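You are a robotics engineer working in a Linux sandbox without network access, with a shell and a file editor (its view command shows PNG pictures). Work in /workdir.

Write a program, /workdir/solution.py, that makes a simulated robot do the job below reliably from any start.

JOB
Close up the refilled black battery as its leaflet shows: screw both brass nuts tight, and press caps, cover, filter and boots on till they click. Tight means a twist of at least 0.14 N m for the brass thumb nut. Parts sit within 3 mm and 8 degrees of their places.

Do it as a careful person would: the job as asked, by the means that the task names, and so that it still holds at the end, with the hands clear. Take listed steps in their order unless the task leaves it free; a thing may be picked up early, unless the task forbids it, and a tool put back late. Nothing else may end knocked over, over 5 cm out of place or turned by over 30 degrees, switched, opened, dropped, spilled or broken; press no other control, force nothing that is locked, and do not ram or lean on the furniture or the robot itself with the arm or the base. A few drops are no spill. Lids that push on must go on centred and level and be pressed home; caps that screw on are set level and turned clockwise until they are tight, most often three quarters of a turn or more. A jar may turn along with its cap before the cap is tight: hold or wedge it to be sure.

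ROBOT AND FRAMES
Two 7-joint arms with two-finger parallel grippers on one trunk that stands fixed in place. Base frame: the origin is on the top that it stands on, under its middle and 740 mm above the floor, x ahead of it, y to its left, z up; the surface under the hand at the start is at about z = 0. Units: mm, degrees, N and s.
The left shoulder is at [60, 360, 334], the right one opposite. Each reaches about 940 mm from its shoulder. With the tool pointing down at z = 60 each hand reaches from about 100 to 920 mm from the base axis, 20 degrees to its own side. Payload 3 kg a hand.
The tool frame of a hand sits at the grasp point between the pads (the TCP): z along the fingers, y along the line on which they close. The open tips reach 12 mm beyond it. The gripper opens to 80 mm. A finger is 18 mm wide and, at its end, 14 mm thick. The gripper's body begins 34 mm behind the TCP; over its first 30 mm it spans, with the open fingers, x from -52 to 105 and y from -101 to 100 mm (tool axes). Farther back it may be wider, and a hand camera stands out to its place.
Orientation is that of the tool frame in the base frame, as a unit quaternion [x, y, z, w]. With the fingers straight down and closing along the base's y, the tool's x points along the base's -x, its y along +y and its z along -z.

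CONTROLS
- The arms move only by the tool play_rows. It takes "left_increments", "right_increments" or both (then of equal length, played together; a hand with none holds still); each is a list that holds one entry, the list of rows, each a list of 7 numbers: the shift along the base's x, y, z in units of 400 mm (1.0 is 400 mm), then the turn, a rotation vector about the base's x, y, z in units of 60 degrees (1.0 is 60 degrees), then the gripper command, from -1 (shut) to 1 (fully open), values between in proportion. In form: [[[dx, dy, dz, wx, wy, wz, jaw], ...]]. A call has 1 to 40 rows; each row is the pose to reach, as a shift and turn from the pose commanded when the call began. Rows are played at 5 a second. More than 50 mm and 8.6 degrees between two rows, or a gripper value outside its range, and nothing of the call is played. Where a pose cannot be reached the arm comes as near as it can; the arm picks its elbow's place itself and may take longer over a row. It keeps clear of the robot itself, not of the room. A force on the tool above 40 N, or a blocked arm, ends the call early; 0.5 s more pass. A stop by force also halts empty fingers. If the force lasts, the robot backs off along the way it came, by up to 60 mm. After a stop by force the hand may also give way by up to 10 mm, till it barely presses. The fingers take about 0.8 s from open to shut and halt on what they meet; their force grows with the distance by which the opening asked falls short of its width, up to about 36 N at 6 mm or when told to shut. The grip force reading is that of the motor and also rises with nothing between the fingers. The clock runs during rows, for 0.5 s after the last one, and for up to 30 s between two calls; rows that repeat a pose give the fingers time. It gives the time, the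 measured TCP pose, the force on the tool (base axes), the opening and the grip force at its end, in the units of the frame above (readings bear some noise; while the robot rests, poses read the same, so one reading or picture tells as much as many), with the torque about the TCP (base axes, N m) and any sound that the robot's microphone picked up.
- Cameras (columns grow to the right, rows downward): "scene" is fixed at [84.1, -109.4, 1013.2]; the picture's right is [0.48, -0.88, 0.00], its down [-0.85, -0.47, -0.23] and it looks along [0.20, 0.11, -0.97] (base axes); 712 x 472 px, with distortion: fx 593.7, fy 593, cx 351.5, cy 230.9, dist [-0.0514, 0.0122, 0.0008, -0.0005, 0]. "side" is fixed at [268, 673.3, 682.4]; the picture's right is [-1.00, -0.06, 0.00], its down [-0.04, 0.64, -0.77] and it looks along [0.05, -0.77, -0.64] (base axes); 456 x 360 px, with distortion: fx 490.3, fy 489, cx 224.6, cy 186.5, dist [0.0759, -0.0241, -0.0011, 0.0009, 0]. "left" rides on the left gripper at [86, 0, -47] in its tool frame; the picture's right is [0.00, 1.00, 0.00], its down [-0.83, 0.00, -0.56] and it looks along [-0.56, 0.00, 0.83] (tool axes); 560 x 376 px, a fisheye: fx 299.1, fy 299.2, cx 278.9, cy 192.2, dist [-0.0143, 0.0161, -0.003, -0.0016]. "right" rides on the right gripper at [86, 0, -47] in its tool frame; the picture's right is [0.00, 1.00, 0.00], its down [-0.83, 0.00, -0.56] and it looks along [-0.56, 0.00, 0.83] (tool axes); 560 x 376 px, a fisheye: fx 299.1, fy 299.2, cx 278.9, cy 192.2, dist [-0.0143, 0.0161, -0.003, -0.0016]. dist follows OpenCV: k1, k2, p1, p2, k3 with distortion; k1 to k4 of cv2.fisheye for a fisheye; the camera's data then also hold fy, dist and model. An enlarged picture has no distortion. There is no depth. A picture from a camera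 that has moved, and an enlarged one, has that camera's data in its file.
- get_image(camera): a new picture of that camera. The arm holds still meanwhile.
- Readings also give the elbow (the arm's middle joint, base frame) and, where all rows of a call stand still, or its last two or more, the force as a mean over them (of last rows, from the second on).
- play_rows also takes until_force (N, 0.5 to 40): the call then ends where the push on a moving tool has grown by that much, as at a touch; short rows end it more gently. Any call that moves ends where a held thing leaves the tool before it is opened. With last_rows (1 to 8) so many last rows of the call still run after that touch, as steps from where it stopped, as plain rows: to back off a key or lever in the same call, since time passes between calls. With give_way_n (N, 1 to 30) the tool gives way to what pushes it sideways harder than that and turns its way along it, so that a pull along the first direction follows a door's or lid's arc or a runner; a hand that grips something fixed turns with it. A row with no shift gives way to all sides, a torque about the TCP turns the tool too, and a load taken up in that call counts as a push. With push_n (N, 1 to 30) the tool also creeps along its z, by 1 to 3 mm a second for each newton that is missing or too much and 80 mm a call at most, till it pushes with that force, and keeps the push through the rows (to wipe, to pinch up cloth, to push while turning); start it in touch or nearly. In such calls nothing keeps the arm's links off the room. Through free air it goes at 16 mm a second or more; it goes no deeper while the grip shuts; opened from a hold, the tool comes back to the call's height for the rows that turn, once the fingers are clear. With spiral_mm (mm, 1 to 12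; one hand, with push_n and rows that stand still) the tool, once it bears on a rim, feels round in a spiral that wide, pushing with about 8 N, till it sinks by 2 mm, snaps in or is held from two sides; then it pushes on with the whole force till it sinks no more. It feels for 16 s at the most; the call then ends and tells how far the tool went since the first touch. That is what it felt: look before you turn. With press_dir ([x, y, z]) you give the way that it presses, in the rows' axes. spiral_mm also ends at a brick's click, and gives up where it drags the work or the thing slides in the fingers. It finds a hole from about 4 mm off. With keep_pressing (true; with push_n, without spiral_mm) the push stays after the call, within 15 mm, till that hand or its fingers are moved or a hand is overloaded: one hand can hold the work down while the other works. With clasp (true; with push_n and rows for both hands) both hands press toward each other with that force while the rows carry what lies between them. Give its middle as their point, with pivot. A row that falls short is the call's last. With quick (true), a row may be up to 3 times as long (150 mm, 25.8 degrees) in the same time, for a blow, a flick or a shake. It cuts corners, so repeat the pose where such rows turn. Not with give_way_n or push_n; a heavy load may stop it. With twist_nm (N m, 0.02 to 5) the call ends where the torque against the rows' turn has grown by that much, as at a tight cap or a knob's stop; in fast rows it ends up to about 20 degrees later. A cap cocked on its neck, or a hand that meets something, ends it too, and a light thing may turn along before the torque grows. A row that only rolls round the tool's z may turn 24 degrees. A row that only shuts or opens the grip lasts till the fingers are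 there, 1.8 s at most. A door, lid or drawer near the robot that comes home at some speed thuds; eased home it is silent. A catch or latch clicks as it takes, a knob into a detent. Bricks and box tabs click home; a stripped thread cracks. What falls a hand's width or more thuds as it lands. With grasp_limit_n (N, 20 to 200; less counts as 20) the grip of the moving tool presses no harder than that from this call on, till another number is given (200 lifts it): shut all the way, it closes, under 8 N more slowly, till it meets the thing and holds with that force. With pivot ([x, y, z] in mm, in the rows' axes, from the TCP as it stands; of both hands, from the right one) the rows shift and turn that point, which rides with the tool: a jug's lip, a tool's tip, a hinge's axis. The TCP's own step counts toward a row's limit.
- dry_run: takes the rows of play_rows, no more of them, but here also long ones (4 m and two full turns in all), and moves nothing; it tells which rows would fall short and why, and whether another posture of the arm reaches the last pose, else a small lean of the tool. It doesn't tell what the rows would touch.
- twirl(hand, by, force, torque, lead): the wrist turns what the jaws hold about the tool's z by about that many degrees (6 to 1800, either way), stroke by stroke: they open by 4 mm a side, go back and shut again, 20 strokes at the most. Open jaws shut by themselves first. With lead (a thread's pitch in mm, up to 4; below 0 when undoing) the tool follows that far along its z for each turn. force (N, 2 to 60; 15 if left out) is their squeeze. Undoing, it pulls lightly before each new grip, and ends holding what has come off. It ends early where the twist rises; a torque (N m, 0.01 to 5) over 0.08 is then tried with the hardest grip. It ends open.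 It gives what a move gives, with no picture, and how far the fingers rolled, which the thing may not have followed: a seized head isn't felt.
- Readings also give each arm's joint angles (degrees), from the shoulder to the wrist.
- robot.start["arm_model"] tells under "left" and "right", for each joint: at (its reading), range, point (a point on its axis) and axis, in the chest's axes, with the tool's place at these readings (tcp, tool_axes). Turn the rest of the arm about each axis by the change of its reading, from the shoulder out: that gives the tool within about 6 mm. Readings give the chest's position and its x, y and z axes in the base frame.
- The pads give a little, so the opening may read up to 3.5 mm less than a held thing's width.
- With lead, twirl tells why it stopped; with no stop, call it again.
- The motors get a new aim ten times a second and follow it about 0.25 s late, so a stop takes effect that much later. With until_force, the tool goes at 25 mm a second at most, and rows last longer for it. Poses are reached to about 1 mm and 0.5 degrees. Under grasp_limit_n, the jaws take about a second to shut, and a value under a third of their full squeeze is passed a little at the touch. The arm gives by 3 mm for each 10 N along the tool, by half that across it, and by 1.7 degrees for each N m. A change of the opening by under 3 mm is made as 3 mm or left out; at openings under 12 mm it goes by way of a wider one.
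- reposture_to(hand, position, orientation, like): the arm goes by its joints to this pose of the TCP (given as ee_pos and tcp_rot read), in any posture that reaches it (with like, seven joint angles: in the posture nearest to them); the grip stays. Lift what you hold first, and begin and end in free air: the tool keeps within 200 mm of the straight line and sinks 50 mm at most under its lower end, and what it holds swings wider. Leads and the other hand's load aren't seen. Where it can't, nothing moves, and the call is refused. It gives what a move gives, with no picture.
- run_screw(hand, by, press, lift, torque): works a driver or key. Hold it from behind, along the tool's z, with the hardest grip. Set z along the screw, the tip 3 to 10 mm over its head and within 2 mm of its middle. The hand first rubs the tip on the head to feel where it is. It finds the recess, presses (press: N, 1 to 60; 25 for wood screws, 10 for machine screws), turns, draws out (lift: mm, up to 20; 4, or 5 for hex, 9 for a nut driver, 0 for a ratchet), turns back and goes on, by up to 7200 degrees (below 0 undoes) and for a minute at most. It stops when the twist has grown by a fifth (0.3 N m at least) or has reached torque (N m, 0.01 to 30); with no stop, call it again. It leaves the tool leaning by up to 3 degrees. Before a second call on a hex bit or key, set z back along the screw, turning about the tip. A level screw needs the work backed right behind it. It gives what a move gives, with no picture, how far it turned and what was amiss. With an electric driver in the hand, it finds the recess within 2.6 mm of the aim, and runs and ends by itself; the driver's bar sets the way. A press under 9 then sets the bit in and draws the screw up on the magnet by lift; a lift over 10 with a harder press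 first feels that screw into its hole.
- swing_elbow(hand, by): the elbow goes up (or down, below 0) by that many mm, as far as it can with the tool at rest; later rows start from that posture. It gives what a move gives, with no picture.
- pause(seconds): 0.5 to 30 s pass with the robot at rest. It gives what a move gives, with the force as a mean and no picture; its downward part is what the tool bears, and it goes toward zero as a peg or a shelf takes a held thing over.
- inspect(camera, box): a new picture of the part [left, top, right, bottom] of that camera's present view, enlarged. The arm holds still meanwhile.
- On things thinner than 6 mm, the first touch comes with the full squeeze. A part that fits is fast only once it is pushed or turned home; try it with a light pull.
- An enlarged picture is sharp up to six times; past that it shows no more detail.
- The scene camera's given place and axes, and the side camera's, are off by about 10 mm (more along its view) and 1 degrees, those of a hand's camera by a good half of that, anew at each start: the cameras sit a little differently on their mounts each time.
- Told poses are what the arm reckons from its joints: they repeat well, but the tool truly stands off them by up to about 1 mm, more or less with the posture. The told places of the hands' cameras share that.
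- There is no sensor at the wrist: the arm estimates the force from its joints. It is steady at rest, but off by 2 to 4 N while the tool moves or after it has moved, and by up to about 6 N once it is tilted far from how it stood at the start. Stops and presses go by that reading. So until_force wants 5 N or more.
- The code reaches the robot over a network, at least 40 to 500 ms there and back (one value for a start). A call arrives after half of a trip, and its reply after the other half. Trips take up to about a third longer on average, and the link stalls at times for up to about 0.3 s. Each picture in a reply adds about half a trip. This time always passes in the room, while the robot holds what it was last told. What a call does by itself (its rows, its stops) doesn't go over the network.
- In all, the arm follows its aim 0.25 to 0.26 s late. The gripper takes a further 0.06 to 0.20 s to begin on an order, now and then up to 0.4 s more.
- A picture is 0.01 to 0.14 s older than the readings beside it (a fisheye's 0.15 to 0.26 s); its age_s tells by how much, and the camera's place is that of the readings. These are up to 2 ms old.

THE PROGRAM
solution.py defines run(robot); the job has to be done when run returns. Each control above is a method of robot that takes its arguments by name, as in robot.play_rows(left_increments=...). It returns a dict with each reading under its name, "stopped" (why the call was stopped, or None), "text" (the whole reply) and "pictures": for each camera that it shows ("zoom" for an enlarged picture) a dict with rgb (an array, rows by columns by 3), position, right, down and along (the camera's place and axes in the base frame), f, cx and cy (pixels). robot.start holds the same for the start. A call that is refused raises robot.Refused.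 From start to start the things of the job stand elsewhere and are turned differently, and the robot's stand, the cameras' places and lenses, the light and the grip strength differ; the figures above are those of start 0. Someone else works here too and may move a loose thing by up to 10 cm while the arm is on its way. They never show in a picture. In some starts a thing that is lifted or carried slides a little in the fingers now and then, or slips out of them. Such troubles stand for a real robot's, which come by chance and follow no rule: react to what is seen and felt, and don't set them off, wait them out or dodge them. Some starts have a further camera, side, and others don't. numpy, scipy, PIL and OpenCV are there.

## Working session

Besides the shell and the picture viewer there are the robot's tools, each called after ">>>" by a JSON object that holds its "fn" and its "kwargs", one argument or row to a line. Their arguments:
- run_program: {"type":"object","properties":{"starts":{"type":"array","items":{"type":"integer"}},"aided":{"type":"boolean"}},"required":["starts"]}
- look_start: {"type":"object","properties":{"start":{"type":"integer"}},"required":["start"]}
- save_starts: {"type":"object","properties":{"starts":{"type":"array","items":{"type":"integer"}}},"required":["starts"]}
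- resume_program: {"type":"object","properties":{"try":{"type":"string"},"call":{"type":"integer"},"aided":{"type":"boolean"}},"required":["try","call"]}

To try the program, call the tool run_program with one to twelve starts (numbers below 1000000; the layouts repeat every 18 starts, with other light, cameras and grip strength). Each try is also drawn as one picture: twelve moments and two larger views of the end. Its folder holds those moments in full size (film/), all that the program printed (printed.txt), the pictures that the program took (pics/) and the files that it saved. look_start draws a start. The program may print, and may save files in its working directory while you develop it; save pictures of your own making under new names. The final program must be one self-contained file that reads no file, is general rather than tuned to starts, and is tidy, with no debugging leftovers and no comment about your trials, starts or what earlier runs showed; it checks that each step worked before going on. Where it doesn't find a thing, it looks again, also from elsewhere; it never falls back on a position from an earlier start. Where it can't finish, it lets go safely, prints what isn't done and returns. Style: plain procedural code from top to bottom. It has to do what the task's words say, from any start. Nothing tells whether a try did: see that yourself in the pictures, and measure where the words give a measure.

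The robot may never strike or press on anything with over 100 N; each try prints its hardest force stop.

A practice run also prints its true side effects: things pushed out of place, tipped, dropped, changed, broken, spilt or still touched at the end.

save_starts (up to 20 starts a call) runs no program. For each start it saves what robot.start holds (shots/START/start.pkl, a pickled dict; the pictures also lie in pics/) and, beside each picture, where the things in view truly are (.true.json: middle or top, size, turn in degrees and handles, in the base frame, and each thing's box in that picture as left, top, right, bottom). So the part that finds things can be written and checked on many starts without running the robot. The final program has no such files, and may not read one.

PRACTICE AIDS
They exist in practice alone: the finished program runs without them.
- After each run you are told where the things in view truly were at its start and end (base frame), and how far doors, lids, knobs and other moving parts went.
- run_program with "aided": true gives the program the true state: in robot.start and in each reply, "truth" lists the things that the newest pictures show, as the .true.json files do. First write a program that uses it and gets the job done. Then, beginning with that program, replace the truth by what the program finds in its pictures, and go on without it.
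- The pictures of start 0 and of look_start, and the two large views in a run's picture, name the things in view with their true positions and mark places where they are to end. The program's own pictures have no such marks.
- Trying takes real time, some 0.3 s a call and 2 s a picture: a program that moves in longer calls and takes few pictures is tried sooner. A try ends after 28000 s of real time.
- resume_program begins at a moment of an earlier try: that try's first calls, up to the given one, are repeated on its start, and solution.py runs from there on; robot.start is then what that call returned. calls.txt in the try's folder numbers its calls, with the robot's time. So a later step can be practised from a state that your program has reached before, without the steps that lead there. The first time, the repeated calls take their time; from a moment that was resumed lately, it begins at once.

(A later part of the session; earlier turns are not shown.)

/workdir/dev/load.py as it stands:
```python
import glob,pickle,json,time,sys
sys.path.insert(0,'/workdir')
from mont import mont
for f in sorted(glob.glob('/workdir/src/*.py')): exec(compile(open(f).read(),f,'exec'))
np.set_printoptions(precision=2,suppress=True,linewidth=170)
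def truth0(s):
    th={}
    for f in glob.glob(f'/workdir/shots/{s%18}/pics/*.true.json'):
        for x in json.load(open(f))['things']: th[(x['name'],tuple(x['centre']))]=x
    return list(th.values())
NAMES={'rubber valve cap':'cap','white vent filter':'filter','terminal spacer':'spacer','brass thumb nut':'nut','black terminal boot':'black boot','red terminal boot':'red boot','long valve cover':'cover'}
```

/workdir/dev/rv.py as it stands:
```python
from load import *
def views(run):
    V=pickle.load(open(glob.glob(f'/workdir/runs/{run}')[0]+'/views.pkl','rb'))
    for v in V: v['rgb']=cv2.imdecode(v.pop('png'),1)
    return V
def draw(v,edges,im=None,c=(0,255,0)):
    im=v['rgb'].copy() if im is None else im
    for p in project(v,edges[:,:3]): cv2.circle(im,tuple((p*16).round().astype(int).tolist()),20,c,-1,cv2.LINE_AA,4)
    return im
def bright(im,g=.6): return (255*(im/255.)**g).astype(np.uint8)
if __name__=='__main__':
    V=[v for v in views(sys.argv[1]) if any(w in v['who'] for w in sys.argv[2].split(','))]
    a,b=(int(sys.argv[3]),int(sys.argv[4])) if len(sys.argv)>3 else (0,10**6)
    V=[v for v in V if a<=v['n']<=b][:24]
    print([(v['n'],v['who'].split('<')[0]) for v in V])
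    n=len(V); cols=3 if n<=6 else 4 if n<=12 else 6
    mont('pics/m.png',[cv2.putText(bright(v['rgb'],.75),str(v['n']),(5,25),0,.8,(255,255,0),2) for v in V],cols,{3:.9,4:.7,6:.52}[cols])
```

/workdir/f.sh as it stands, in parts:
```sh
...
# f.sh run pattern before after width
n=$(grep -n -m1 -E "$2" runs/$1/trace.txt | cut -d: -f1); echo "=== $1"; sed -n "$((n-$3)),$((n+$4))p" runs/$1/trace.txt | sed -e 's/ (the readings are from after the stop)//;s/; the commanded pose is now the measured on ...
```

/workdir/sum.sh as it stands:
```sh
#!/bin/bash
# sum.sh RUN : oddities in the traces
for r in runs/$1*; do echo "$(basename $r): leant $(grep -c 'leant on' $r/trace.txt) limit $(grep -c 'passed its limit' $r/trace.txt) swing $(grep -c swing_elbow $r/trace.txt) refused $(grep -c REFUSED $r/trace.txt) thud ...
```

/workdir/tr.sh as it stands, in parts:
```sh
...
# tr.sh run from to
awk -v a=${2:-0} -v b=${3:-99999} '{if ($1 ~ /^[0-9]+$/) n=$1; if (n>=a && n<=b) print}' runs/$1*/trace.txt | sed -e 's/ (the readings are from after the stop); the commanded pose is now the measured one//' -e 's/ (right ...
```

>>> {"fn": "run_program", "kwargs": {
  "starts": [70,76,80,108,112,100,101,105,107,110,113,116]
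}}

```text
start 70: the program ran to its end; ended at 1364 s after 814 calls; force stops 1, the hardest at 40 N; side effects: none; picture: runs/035_start70/film.png
truly, at the start (base frame, mm): refilled battery middle [292.0, -64.0, 58.0], turned 90.0 degrees; terminal spacer middle [431.0, -211.0, 5.0], turned -168.0 degrees; terminal spacer middle [201.0, -139.0, 5.0], turned -178.0 degrees; rubber valve cap middle [91.0, 160.0, 6.0], turned -95.0 degrees; rubber valve cap middle [237.0, 158.0, 6.0], turned 160.0 degrees; rubber valve cap middle [178.0, 141.0, 6.0], turned 96.0 degrees; rubber valve cap middle [135.0, -107.0, 6.0], turned -125.0 degrees; rubber valve cap middle [179.0, -98.0, 6.0], turned -140.0 degrees; rubber valve cap middle [386.0, 85.0, 6.0], turned 159.0 degrees; long valve cover middle [441.0, 39.0, 7.0], turned 85.0 degrees; white vent filter middle [281.0, -276.0, 9.0], turned 63.0 degrees; brass thumb nut middle [80.0, -242.0, 6.0], turned -173.0 degrees; brass thumb nut middle [309.0, 42.0, 6.0], turned -103.0 degrees; red terminal boot middle [367.0, -183.0, 15.0], turned 121.0 degrees; black terminal boot middle [207.0, -200.0, 15.0], turned -41.0 degrees; leaflet middle [604.0, -95.0, 133.0], turned -89.0 degrees
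truly, at the end (base frame, mm): refilled battery middle [290.0, -64.0, 58.0], turned 90.0 degrees; terminal spacer middle [260.0, -125.0, 98.0], turned 89.0 degrees; terminal spacer middle [260.0, -3.0, 98.0], turned 138.0 degrees; rubber valve cap middle [309.0, -52.0, 86.0], turned -135.0 degrees; rubber valve cap middle [309.0, -5.0, 86.0], turned 135.0 degrees; rubber valve cap middle [309.0, -28.0, 86.0], turned 66.0 degrees; rubber valve cap middle [309.0, -99.0, 86.0], turned 173.0 degrees; rubber valve cap middle [309.0, -75.0, 86.0], turned 139.0 degrees; rubber valve cap middle [309.0, -122.0, 86.0], turned -127.0 degrees; long valve cover middle [309.0, -64.0, 87.0], turned 90.0 degrees; white vent filter middle [259.0, -64.0, 95.0], turned 42.0 degrees; brass thumb nut middle [260.0, -3.0, 108.0], turned 86.0 degrees; brass thumb nut middle [260.0, -125.0, 108.0], turned 142.0 degrees; red terminal boot middle [260.0, -125.0, 105.0], turned -172.0 degrees; black terminal boot middle [260.0, -3.0, 105.0], turned -67.0 degrees
cover: stopped in row 14 (left hand): the force on the tool passed its limit at 40 N (the readings are from after the stop); the commanded pose is now the measured one
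nut: the nut is no longer where it was seen
nut: the arm fell short of its aim
The battery is closed up.

start 76: the program ran to its end; ended at 1818 s after 950 calls; force stops 1, the hardest at 61 N; side effects: none; picture: runs/035_start76/film.png
truly, at the start (base frame, mm): refilled battery middle [261.0, -30.0, 58.0], turned -101.0 degrees; terminal spacer middle [358.0, 87.0, 5.0], turned 176.0 degrees; terminal spacer middle [149.0, 8.0, 5.0], turned 50.0 degrees; rubber valve cap middle [398.0, 0.0, 6.0], turned 83.0 degrees; rubber valve cap middle [352.0, 181.0, 6.0], turned -33.0 degrees; rubber valve cap middle [398.0, 55.0, 6.0], turned 76.0 degrees; rubber valve cap middle [254.0, 138.0, 6.0], turned 163.0 degrees; rubber valve cap middle [210.0, 184.0, 6.0], turned -179.0 degrees; rubber valve cap middle [241.0, 261.0, 6.0], turned 127.0 degrees; long valve cover middle [126.0, 198.0, 7.0], turned 89.0 degrees; white vent filter middle [432.0, 18.0, 9.0], turned 64.0 degrees; brass thumb nut middle [348.0, -47.0, 6.0], turned -102.0 degrees; brass thumb nut middle [352.0, -185.0, 6.0], turned 35.0 degrees; red terminal boot middle [130.0, -148.0, 15.0], turned 163.0 degrees; black terminal boot middle [403.0, -64.0, 15.0], turned 16.0 degrees; leaflet middle [611.0, -10.0, 133.0], turned -83.0 degrees
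truly, at the end (base frame, mm): refilled battery middle [262.0, -30.0, 58.0], turned -101.0 degrees; terminal spacer middle [303.0, 25.0, 98.0], turned 57.0 degrees; terminal spacer middle [281.0, -95.0, 98.0], turned 29.0 degrees; rubber valve cap middle [233.0, -84.0, 86.0], turned 179.0 degrees; rubber valve cap middle [250.0, 8.0, 86.0], turned -62.0 degrees; rubber valve cap middle [246.0, -15.0, 86.0], turned 5.0 degrees; rubber valve cap middle [254.0, 31.0, 86.0], turned 131.0 degrees; rubber valve cap middle [237.0, -61.0, 86.0], turned 107.0 degrees; long valve cover middle [244.0, -26.0, 88.0], turned 79.0 degrees; white vent filter middle [293.0, -36.0, 95.0], turned 28.0 degrees; brass thumb nut middle [280.0, -95.0, 108.0], turned -129.0 degrees; brass thumb nut middle [303.0, 24.0, 108.0], turned 33.0 degrees; red terminal boot middle [303.0, 24.0, 105.0], turned 1.0 degrees; black terminal boot middle [280.0, -95.0, 105.0], turned 17.0 degrees
cap: the cap is no longer where it was seen
cap: the cap slipped out of the fingers
cover: the cover sits askew in the fingers
cover: the cover has not clicked
cover: the cover has not clicked
red boot: the red boot slipped out of the fingers
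red boot: the arm fell short of its aim
red boot: the red boot slipped out of the fingers
The battery is closed up.

start 80: the program ran to its end; ended at 1679 s after 998 calls; force stops 0; side effects: none; picture: runs/035_start80/film.png
truly, at the start (base frame, mm): refilled battery middle [56.0, 160.0, 58.0], turned -121.0 degrees; terminal spacer middle [287.0, 265.0, 5.0], turned 55.0 degrees; terminal spacer middle [342.0, 361.0, 5.0], turned -16.0 degrees; rubber valve cap middle [335.0, 104.0, 6.0], turned -174.0 degrees; rubber valve cap middle [165.0, 442.0, 6.0], turned 67.0 degrees; rubber valve cap middle [73.0, 517.0, 6.0], turned 160.0 degrees; rubber valve cap middle [283.0, 332.0, 6.0], turned -34.0 degrees; rubber valve cap middle [214.0, 104.0, 6.0], turned -47.0 degrees; rubber valve cap middle [220.0, 342.0, 6.0], turned 88.0 degrees; long valve cover middle [253.0, 472.0, 7.0], turned 90.0 degrees; white vent filter middle [224.0, 301.0, 9.0], turned 163.0 degrees; brass thumb nut middle [340.0, 402.0, 6.0], turned 33.0 degrees; brass thumb nut middle [325.0, 9.0, 6.0], turned -133.0 degrees; red terminal boot middle [382.0, 122.0, 15.0], turned 83.0 degrees; black terminal boot middle [117.0, 24.0, 15.0], turned 57.0 degrees; leaflet middle [539.0, 177.0, 133.0], turned -91.0 degrees
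truly, at the end (base frame, mm): refilled battery middle [57.0, 159.0, 58.0], turned -120.0 degrees; terminal spacer middle [115.0, 196.0, 98.0], turned 20.0 degrees; terminal spacer middle [52.0, 92.0, 98.0], turned 134.0 degrees; rubber valve cap middle [59.0, 199.0, 86.0], turned -176.0 degrees; rubber valve cap middle [47.0, 179.0, 86.0], turned -110.0 degrees; rubber valve cap middle [71.0, 219.0, 86.0], turned -124.0 degrees; rubber valve cap middle [35.0, 158.0, 86.0], turned 34.0 degrees; long valve cover middle [41.0, 169.0, 87.0], turned 60.0 degrees; white vent filter middle [84.0, 143.0, 95.0], turned -170.0 degrees; brass thumb nut middle [52.0, 91.0, 108.0], turned 165.0 degrees; brass thumb nut middle [114.0, 196.0, 108.0], turned -157.0 degrees; red terminal boot middle [114.0, 196.0, 105.0], turned 145.0 degrees; black terminal boot middle [52.0, 91.0, 105.0], turned 139.0 degrees
The battery is closed up.

start 108: the program ran to its end; ended at 1625 s after 931 calls; force stops 0; side effects: none; picture: runs/035_start108/film.png
truly, at the start (base frame, mm): refilled battery middle [305.0, 13.0, 58.0], turned 96.0 degrees; terminal spacer middle [248.0, -257.0, 5.0], turned -154.0 degrees; terminal spacer middle [325.0, -209.0, 5.0], turned -71.0 degrees; rubber valve cap middle [385.0, 208.0, 6.0], turned 132.0 degrees; rubber valve cap middle [204.0, 106.0, 6.0], turned -94.0 degrees; rubber valve cap middle [209.0, 1.0, 6.0], turned 18.0 degrees; rubber valve cap middle [216.0, 46.0, 6.0], turned 117.0 degrees; rubber valve cap middle [171.0, 117.0, 6.0], turned -31.0 degrees; rubber valve cap middle [159.0, 184.0, 6.0], turned -177.0 degrees; long valve cover middle [413.0, 69.0, 7.0], turned -100.0 degrees; white vent filter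 middle [110.0, 26.0, 9.0], turned -26.0 degrees; brass thumb nut middle [284.0, 141.0, 6.0], turned 70.0 degrees; brass thumb nut middle [359.0, -166.0, 6.0], turned -42.0 degrees; red terminal boot middle [171.0, 50.0, 15.0], turned 145.0 degrees; black terminal boot middle [349.0, -257.0, 15.0], turned -1.0 degrees; leaflet middle [589.0, -37.0, 133.0], turned -87.0 degrees
truly, at the end (base frame, mm): refilled battery middle [304.0, 13.0, 58.0], turned 96.0 degrees; terminal spacer middle [268.0, 70.0, 98.0], turned 157.0 degrees; terminal spacer middle [281.0, -52.0, 98.0], turned -81.0 degrees; rubber valve cap middle [329.0, -44.0, 86.0], turned 120.0 degrees; rubber valve cap middle [321.0, 26.0, 86.0], turned 178.0 degrees; rubber valve cap middle [319.0, 50.0, 86.0], turned -6.0 degrees; rubber valve cap middle [316.0, 73.0, 86.0], turned 134.0 degrees; rubber valve cap middle [324.0, 3.0, 86.0], turned -119.0 degrees; rubber valve cap middle [327.0, -20.0, 86.0], turned 123.0 degrees; long valve cover middle [323.0, 15.0, 87.0], turned -83.0 degrees; white vent filter middle [273.0, 9.0, 95.0], turned -53.0 degrees; brass thumb nut middle [267.0, 70.0, 108.0], turned -76.0 degrees; brass thumb nut middle [281.0, -51.0, 108.0], turned -50.0 degrees; red terminal boot middle [281.0, -51.0, 105.0], turned 132.0 degrees; black terminal boot middle [267.0, 70.0, 105.0], turned 121.0 degrees
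cap: the cap is no longer where it was seen
red boot: the red boot does not go onto its place
The battery is closed up.

start 112: the program ran to its end; ended at 1198 s after 665 calls; force stops 1, the hardest at 50 N; side effects: none; picture: runs/035_start112/film.png
truly, at the start (base frame, mm): refilled battery middle [261.0, -30.0, 58.0], turned -101.0 degrees; terminal spacer middle [358.0, 87.0, 5.0], turned 176.0 degrees; terminal spacer middle [149.0, 8.0, 5.0], turned 50.0 degrees; rubber valve cap middle [398.0, 0.0, 6.0], turned 83.0 degrees; rubber valve cap middle [352.0, 181.0, 6.0], turned -33.0 degrees; rubber valve cap middle [398.0, 55.0, 6.0], turned 76.0 degrees; rubber valve cap middle [254.0, 138.0, 6.0], turned 163.0 degrees; rubber valve cap middle [210.0, 184.0, 6.0], turned -179.0 degrees; rubber valve cap middle [241.0, 261.0, 6.0], turned 127.0 degrees; long valve cover middle [126.0, 198.0, 7.0], turned 89.0 degrees; white vent filter middle [432.0, 18.0, 9.0], turned 64.0 degrees; brass thumb nut middle [348.0, -47.0, 6.0], turned -102.0 degrees; brass thumb nut middle [352.0, -185.0, 6.0], turned 35.0 degrees; red terminal boot middle [130.0, -148.0, 15.0], turned 163.0 degrees; black terminal boot middle [403.0, -64.0, 15.0], turned 16.0 degrees; leaflet middle [582.0, 510.0, 133.0], turned -90.0 degrees
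truly, at the end (base frame, mm): refilled battery middle [262.0, -31.0, 58.0], turned -101.0 degrees; terminal spacer middle [303.0, 24.0, 98.0], turned 56.0 degrees; terminal spacer middle [280.0, -96.0, 98.0], turned 16.0 degrees; rubber valve cap middle [237.0, -62.0, 86.0], turned -18.0 degrees; rubber valve cap middle [250.0, 7.0, 86.0], turned -63.0 degrees; rubber valve cap middle [245.0, -16.0, 86.0], turned 4.0 degrees; rubber valve cap middle [241.0, -39.0, 86.0], turned 8.0 degrees; rubber valve cap middle [254.0, 30.0, 86.0], turned 138.0 degrees; rubber valve cap middle [232.0, -85.0, 86.0], turned 102.0 degrees; long valve cover middle [243.0, -27.0, 87.0], turned 79.0 degrees; white vent filter middle [292.0, -37.0, 95.0], turned 30.0 degrees; brass thumb nut middle [280.0, -96.0, 108.0], turned -52.0 degrees; brass thumb nut middle [303.0, 23.0, 108.0], turned 58.0 degrees; red terminal boot middle [303.0, 23.0, 105.0], turned 176.0 degrees; black terminal boot middle [280.0, -96.0, 105.0], turned 13.0 degrees
cover: the cover sits askew in the fingers
The battery is closed up.

start 100: the program ran to its end; ended at 2015 s after 1176 calls; force stops 0; side effects: none; picture: runs/035_start100/film.png
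truly, at the start (base frame, mm): refilled battery middle [271.0, -16.0, 58.0], turned -93.0 degrees; terminal spacer middle [362.0, -16.0, 5.0], turned -106.0 degrees; terminal spacer middle [389.0, -154.0, 5.0], turned 120.0 degrees; rubber valve cap middle [283.0, -156.0, 6.0], turned -17.0 degrees; rubber valve cap middle [451.0, -34.0, 6.0], turned -140.0 degrees; rubber valve cap middle [313.0, 228.0, 6.0], turned 4.0 degrees; rubber valve cap middle [166.0, 78.0, 6.0], turned -13.0 degrees; rubber valve cap middle [177.0, -6.0, 6.0], turned -89.0 degrees; rubber valve cap middle [49.0, 149.0, 6.0], turned -163.0 degrees; long valve cover middle [429.0, 80.0, 7.0], turned 107.0 degrees; white vent filter middle [228.0, -161.0, 9.0], turned -29.0 degrees; brass thumb nut middle [88.0, -108.0, 6.0], turned 137.0 degrees; brass thumb nut middle [376.0, -56.0, 6.0], turned -180.0 degrees; red terminal boot middle [253.0, -251.0, 15.0], turned 173.0 degrees; black terminal boot middle [451.0, -142.0, 15.0], turned -139.0 degrees; plate pack middle [371.0, -316.0, 60.0], turned -90.0 degrees
truly, at the end (base frame, mm): refilled battery middle [273.0, -15.0, 58.0], turned -93.0 degrees; terminal spacer middle [298.0, -77.0, 98.0], turned -88.0 degrees; terminal spacer middle [306.0, 45.0, 98.0], turned 125.0 degrees; rubber valve cap middle [253.0, -25.0, 86.0], turned -17.0 degrees; rubber valve cap middle [254.0, -2.0, 86.0], turned -73.0 degrees; rubber valve cap middle [257.0, 45.0, 86.0], turned -24.0 degrees; rubber valve cap middle [252.0, -49.0, 86.0], turned 163.0 degrees; rubber valve cap middle [250.0, -72.0, 86.0], turned -173.0 degrees; rubber valve cap middle [256.0, 22.0, 86.0], turned 151.0 degrees; long valve cover middle [254.0, -14.0, 87.0],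 turned 87.0 degrees; white vent filter middle [303.0, -17.0, 95.0], turned 120.0 degrees; brass thumb nut middle [306.0, 44.0, 108.0], turned 119.0 degrees; brass thumb nut middle [299.0, -77.0, 108.0], turned -104.0 degrees; red terminal boot middle [306.0, 44.0, 105.0], turned -44.0 degrees; black terminal boot middle [299.0, -77.0, 105.0], turned 169.0 degrees
cap: the cap is no longer where it was seen
cap: the cap slipped out of the fingers
cap: the cap slipped out of the fingers
cap: the cap slipped out of the fingers
cap: the cap slipped out of the fingers
nut: the nut is not tight
red boot: the red boot slipped out of the fingers
red boot: the red boot rests otherwise than it seemed from afar
red boot: the arm fell short of its aim
red boot: the red boot is no longer where it was seen
red boot: the red boot rests otherwise than it seemed from afar
The battery is closed up.

start 101: the program ran to its end; ended at 1252 s after 706 calls; force stops 0; side effects: none; picture: runs/035_start101/film.png
truly, at the start (base frame, mm): refilled battery middle [333.0, -64.0, 58.0], turned 178.0 degrees; terminal spacer middle [202.0, -110.0, 5.0], turned 178.0 degrees; terminal spacer middle [510.0, -245.0, 5.0], turned -74.0 degrees; rubber valve cap middle [261.0, -155.0, 6.0], turned 108.0 degrees; rubber valve cap middle [196.0, 9.0, 6.0], turned -175.0 degrees; rubber valve cap middle [119.0, -97.0, 6.0], turned -86.0 degrees; rubber valve cap middle [146.0, 253.0, 6.0], turned 98.0 degrees; rubber valve cap middle [220.0, 192.0, 6.0], turned 63.0 degrees; rubber valve cap middle [180.0, 145.0, 6.0], turned 6.0 degrees; long valve cover middle [394.0, 73.0, 7.0], turned -180.0 degrees; white vent filter middle [252.0, 145.0, 9.0], turned -164.0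 degrees; brass thumb nut middle [265.0, 63.0, 6.0], turned -118.0 degrees; brass thumb nut middle [88.0, -45.0, 6.0], turned 69.0 degrees; red terminal boot middle [436.0, 137.0, 15.0], turned 43.0 degrees; black terminal boot middle [208.0, -155.0, 15.0], turned -147.0 degrees; leaflet middle [587.0, 16.0, 133.0], turned -91.0 degrees
truly, at the end (base frame, mm): refilled battery middle [333.0, -66.0, 58.0], turned 178.0 degrees; terminal spacer middle [393.0, -99.0, 98.0], turned 99.0 degrees; terminal spacer middle [272.0, -94.0, 98.0], turned 74.0 degrees; rubber valve cap middle [299.0, -46.0, 86.0], turned -109.0 degrees; rubber valve cap middle [346.0, -48.0, 86.0], turned 80.0 degrees; rubber valve cap middle [322.0, -47.0, 86.0], turned -175.0 degrees; rubber valve cap middle [275.0, -46.0, 86.0], turned -162.0 degrees; rubber valve cap middle [392.0, -49.0, 86.0], turned -63.0 degrees; rubber valve cap middle [369.0, -49.0, 86.0], turned -115.0 degrees; long valve cover middle [334.0, -47.0, 87.0], turned 179.0 degrees; white vent filter middle [332.0, -97.0, 95.0], turned -179.0 degrees; brass thumb nut middle [393.0, -98.0, 108.0], turned 56.0 degrees; brass thumb nut middle [271.0, -94.0, 108.0], turned 116.0 degrees; red terminal boot middle [393.0, -98.0, 105.0], turned 29.0 degrees; black terminal boot middle [271.0, -94.0, 105.0], turned 164.0 degrees
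The battery is closed up.

start 105: the program ran to its end; ended at 1528 s after 837 calls; force stops 0; side effects: none; picture: runs/035_start105/film.png
truly, at the start (base frame, mm): refilled battery middle [136.0, 115.0, 58.0], turned 16.0 degrees; terminal spacer middle [421.0, -192.0, 5.0], turned -91.0 degrees; terminal spacer middle [238.0, -321.0, 5.0], turned -45.0 degrees; rubber valve cap middle [474.0, -46.0, 6.0], turned 66.0 degrees; rubber valve cap middle [245.0, -265.0, 6.0], turned -5.0 degrees; rubber valve cap middle [465.0, -162.0, 6.0], turned -15.0 degrees; rubber valve cap middle [379.0, -232.0, 6.0], turned -168.0 degrees; rubber valve cap middle [273.0, 85.0, 6.0], turned 23.0 degrees; rubber valve cap middle [180.0, 6.0, 6.0], turned -149.0 degrees; long valve cover middle [374.0, 131.0, 7.0], turned -64.0 degrees; white vent filter middle [255.0, -127.0, 9.0], turned 49.0 degrees; brass thumb nut middle [88.0, -97.0, 6.0], turned -127.0 degrees; brass thumb nut middle [310.0, -332.0, 6.0], turned 37.0 degrees; red terminal boot middle [355.0, -53.0, 15.0], turned 12.0 degrees; black terminal boot middle [425.0, -233.0, 15.0], turned -139.0 degrees; leaflet middle [623.0, -54.0, 133.0], turned -87.0 degrees
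truly, at the end (base frame, mm): refilled battery middle [135.0, 117.0, 58.0], turned 18.0 degrees; terminal spacer middle [67.0, 127.0, 98.0], turned -18.0 degrees; terminal spacer middle [183.0, 164.0, 98.0], turned -73.0 degrees; rubber valve cap middle [129.0, 95.0, 86.0], turned 70.0 degrees; rubber valve cap middle [196.0, 116.0, 86.0], turned -65.0 degrees; rubber valve cap middle [107.0, 88.0, 86.0], turned 65.0 degrees; rubber valve cap middle [174.0, 109.0, 86.0], turned -174.0 degrees; rubber valve cap middle [151.0, 102.0, 86.0], turned 92.0 degrees; rubber valve cap middle [84.0, 81.0, 86.0], turned -60.0 degrees; long valve cover middle [140.0, 99.0, 87.0], turned 17.0 degrees; white vent filter middle [125.0, 146.0, 95.0], turned -115.0 degrees; brass thumb nut middle [67.0, 127.0, 108.0], turned 29.0 degrees; brass thumb nut middle [184.0, 164.0, 108.0], turned -13.0 degrees; red terminal boot middle [67.0, 127.0, 105.0], turned 78.0 degrees; black terminal boot middle [184.0, 164.0, 105.0], turned -147.0 degrees
cap: the arm fell short of its aim
filter: the filter is no longer where it was seen
filter: the filter slipped out of the fingers
The battery is closed up.

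start 107: the program ran to its end; ended at 1733 s after 843 calls; force stops 0; side effects: none; picture: runs/035_start107/film.png
truly, at the start (base frame, mm): refilled battery middle [274.0, -56.0, 58.0], turned 98.0 degrees; terminal spacer middle [390.0, -122.0, 5.0], turned -24.0 degrees; terminal spacer middle [432.0, -242.0, 5.0], turned 137.0 degrees; rubber valve cap middle [168.0, 148.0, 6.0], turned 142.0 degrees; rubber valve cap middle [216.0, 96.0, 6.0], turned 134.0 degrees; rubber valve cap middle [267.0, 238.0, 6.0], turned 150.0 degrees; rubber valve cap middle [215.0, 225.0, 6.0], turned 6.0 degrees; rubber valve cap middle [148.0, 4.0, 6.0], turned 18.0 degrees; rubber valve cap middle [194.0, -144.0, 6.0], turned 137.0 degrees; long valve cover middle [370.0, 184.0, 7.0], turned -79.0 degrees; white vent filter middle [316.0, -250.0, 9.0], turned 79.0 degrees; brass thumb nut middle [366.0, -84.0, 6.0], turned -3.0 degrees; brass thumb nut middle [394.0, -238.0, 6.0], turned -174.0 degrees; red terminal boot middle [323.0, -202.0, 15.0], turned -145.0 degrees; black terminal boot middle [94.0, -46.0, 15.0], turned -138.0 degrees; leaflet middle [604.0, 64.0, 133.0], turned -86.0 degrees
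truly, at the end (base frame, mm): refilled battery middle [273.0, -55.0, 58.0], turned 98.0 degrees; terminal spacer middle [252.0, -119.0, 98.0], turned 88.0 degrees; terminal spacer middle [236.0, 1.0, 98.0], turned 70.0 degrees; rubber valve cap middle [291.0, -41.0, 86.0], turned 112.0 degrees; rubber valve cap middle [297.0, -88.0, 86.0], turned 151.0 degrees; rubber valve cap middle [294.0, -64.0, 86.0], turned 165.0 degrees; rubber valve cap middle [287.0, -18.0, 86.0], turned -3.0 degrees; rubber valve cap middle [300.0, -111.0, 86.0], turned 85.0 degrees; rubber valve cap middle [284.0, 6.0, 86.0], turned -16.0 degrees; long valve cover middle [292.0, -53.0, 87.0], turned -82.0 degrees; white vent filter middle [243.0, -59.0, 95.0], turned 85.0 degrees; brass thumb nut middle [235.0, 1.0, 108.0], turned -75.0 degrees; brass thumb nut middle [252.0, -120.0, 108.0], turned -163.0 degrees; red terminal boot middle [252.0, -120.0, 105.0], turned -144.0 degrees; black terminal boot middle [235.0, 1.0, 105.0], turned -143.0 degrees
cap: the cap is no longer where it was seen
cap: the cap slipped out of the fingers
black boot: the arm fell short of its aim
The battery is closed up.

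start 110: the program ran to its end; ended at 1338 s after 693 calls; force stops 0; side effects: none; picture: runs/035_start110/film.png
truly, at the start (base frame, mm): refilled battery middle [152.0, -78.0, 58.0], turned 154.0 degrees; terminal spacer middle [186.0, 66.0, 5.0], turned 163.0 degrees; terminal spacer middle [340.0, -122.0, 5.0], turned -28.0 degrees; rubber valve cap middle [245.0, 35.0, 6.0], turned 8.0 degrees; rubber valve cap middle [226.0, -178.0, 6.0], turned -71.0 degrees; rubber valve cap middle [369.0, -70.0, 6.0], turned 38.0 degrees; rubber valve cap middle [-3.0, -198.0, 6.0], turned 154.0 degrees; rubber valve cap middle [382.0, 16.0, 6.0], turned -52.0 degrees; rubber valve cap middle [355.0, -238.0, 6.0], turned -14.0 degrees; long valve cover middle [331.0, 77.0, 7.0], turned -90.0 degrees; white vent filter middle [186.0, -298.0, 9.0], turned -85.0 degrees; brass thumb nut middle [290.0, -259.0, 6.0], turned 98.0 degrees; brass thumb nut middle [158.0, -250.0, 6.0], turned -143.0 degrees; red terminal boot middle [243.0, -244.0, 15.0], turned 106.0 degrees; black terminal boot middle [375.0, -293.0, 15.0], turned 41.0 degrees; leaflet middle [553.0, -54.0, 133.0], turned -86.0 degrees
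truly, at the end (base frame, mm): refilled battery middle [152.0, -79.0, 58.0], turned 154.0 degrees; terminal spacer middle [84.0, -79.0, 98.0], turned 111.0 degrees; terminal spacer middle [194.0, -132.0, 98.0], turned -24.0 degrees; rubber valve cap middle [192.0, -77.0, 86.0], turned 94.0 degrees; rubber valve cap middle [107.0, -36.0, 86.0], turned -163.0 degrees; rubber valve cap middle [171.0, -67.0, 86.0], turned -29.0 degrees; rubber valve cap middle [129.0, -47.0, 86.0], turned 46.0 degrees; rubber valve cap middle [150.0, -57.0, 86.0], turned -74.0 degrees; rubber valve cap middle [213.0, -87.0, 86.0], turned 76.0 degrees; long valve cover middle [160.0, -62.0, 87.0], turned -26.0 degrees; white vent filter middle [139.0, -107.0, 95.0], turned -101.0 degrees; brass thumb nut middle [194.0, -133.0, 108.0], turned -158.0 degrees; brass thumb nut middle [84.0, -79.0, 108.0], turned 148.0 degrees; red terminal boot middle [194.0, -133.0, 105.0], turned 160.0 degrees; black terminal boot middle [84.0, -79.0, 105.0], turned -16.0 degrees
The battery is closed up.

start 113: the program ran to its end; ended at 1087 s after 628 calls; force stops 0; side effects: none; picture: runs/035_start113/film.png
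truly, at the start (base frame, mm): refilled battery middle [344.0, -103.0, 58.0], turned -1.0 degrees; terminal spacer middle [321.0, -319.0, 5.0], turned 10.0 degrees; terminal spacer middle [236.0, -38.0, 5.0], turned -133.0 degrees; rubber valve cap middle [289.0, 164.0, 6.0], turned -91.0 degrees; rubber valve cap middle [100.0, -98.0, 6.0], turned 177.0 degrees; rubber valve cap middle [311.0, 115.0, 6.0], turned -110.0 degrees; rubber valve cap middle [280.0, -217.0, 6.0], turned -90.0 degrees; rubber valve cap middle [114.0, -9.0, 6.0], turned 120.0 degrees; rubber valve cap middle [121.0, -56.0, 6.0], turned -161.0 degrees; long valve cover middle [401.0, 71.0, 7.0], turned -107.0 degrees; white vent filter middle [295.0, -254.0, 9.0], turned -36.0 degrees; brass thumb nut middle [245.0, -312.0, 6.0], turned 5.0 degrees; brass thumb nut middle [420.0, -312.0, 6.0], turned -57.0 degrees; red terminal boot middle [53.0, -148.0, 15.0], turned -148.0 degrees; black terminal boot middle [373.0, -207.0, 15.0], turned 43.0 degrees; leaflet middle [612.0, -217.0, 133.0], turned -86.0 degrees
truly, at the end (base frame, mm): refilled battery middle [344.0, -101.0, 58.0], turned -1.0 degrees; terminal spacer middle [283.0, -70.0, 98.0], turned -79.0 degrees; terminal spacer middle [405.0, -72.0, 98.0], turned -48.0 degrees; rubber valve cap middle [331.0, -120.0, 86.0], turned -49.0 degrees; rubber valve cap middle [355.0, -120.0, 86.0], turned -106.0 degrees; rubber valve cap middle [284.0, -119.0, 86.0], turned -35.0 degrees; rubber valve cap middle [402.0, -121.0, 86.0], turned 162.0 degrees; rubber valve cap middle [308.0, -119.0, 86.0], turned 163.0 degrees; rubber valve cap middle [378.0, -121.0, 86.0], turned -169.0 degrees; long valve cover middle [343.0, -120.0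, 87.0], turned 179.0 degrees; white vent filter middle [344.0, -70.0, 95.0], turned -29.0 degrees; brass thumb nut middle [405.0, -72.0, 108.0], turned 82.0 degrees; brass thumb nut middle [283.0, -70.0, 108.0], turned -57.0 degrees; red terminal boot middle [283.0, -70.0, 105.0], turned 157.0 degrees; black terminal boot middle [405.0, -72.0, 105.0], turned -68.0 degrees
The battery is closed up.

start 116: the program ran to its end; ended at 1720 s after 968 calls; force stops 0; side effects: none; picture: runs/035_start116/film.png
truly, at the start (base frame, mm): refilled battery middle [56.0, 160.0, 58.0], turned -121.0 degrees; terminal spacer middle [288.0, 265.0, 5.0], turned 55.0 degrees; terminal spacer middle [342.0, 361.0, 5.0], turned -16.0 degrees; rubber valve cap middle [336.0, 104.0, 6.0], turned -174.0 degrees; rubber valve cap middle [165.0, 442.0, 6.0], turned 67.0 degrees; rubber valve cap middle [73.0, 517.0, 6.0], turned 160.0 degrees; rubber valve cap middle [284.0, 332.0, 6.0], turned -35.0 degrees; rubber valve cap middle [214.0, 104.0, 6.0], turned -48.0 degrees; rubber valve cap middle [221.0, 342.0, 6.0], turned 88.0 degrees; long valve cover middle [253.0, 472.0, 7.0], turned 90.0 degrees; white vent filter middle [224.0, 300.0, 9.0], turned 163.0 degrees; brass thumb nut middle [340.0, 402.0, 6.0], turned 33.0 degrees; brass thumb nut middle [325.0, 8.0, 6.0], turned -133.0 degrees; red terminal boot middle [382.0, 122.0, 15.0], turned 83.0 degrees; black terminal boot middle [117.0, 24.0, 15.0], turned 57.0 degrees; steel knurled nut middle [237.0, 718.0, 138.0], turned -78.0 degrees
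truly, at the end (base frame, mm): refilled battery middle [56.0, 160.0, 58.0], turned -120.0 degrees; terminal spacer middle [113.0, 197.0, 98.0], turned 18.0 degrees; terminal spacer middle [51.0, 92.0, 98.0], turned 147.0 degrees; rubber valve cap middle [57.0, 200.0, 86.0], turned -161.0 degrees; rubber valve cap middle [10.0, 118.0, 86.0], turned 87.0 degrees; rubber valve cap middle [22.0, 139.0, 86.0], turned -156.0 degrees; rubber valve cap middle [45.0, 179.0, 86.0], turned -110.0 degrees; rubber valve cap middle [69.0, 220.0, 86.0], turned -116.0 degrees; rubber valve cap middle [34.0, 159.0, 86.0], turned 34.0 degrees; long valve cover middle [39.0, 169.0, 87.0], turned -120.0 degrees; white vent filter middle [83.0, 144.0, 95.0], turned -170.0 degrees; brass thumb nut middle [51.0, 92.0, 108.0], turned -161.0 degrees; brass thumb nut middle [112.0, 197.0, 108.0], turned -153.0 degrees; red terminal boot middle [112.0, 197.0, 105.0], turned 155.0 degrees; black terminal boot middle [51.0, 92.0, 105.0], turned 139.0 degrees
The battery is closed up.
```

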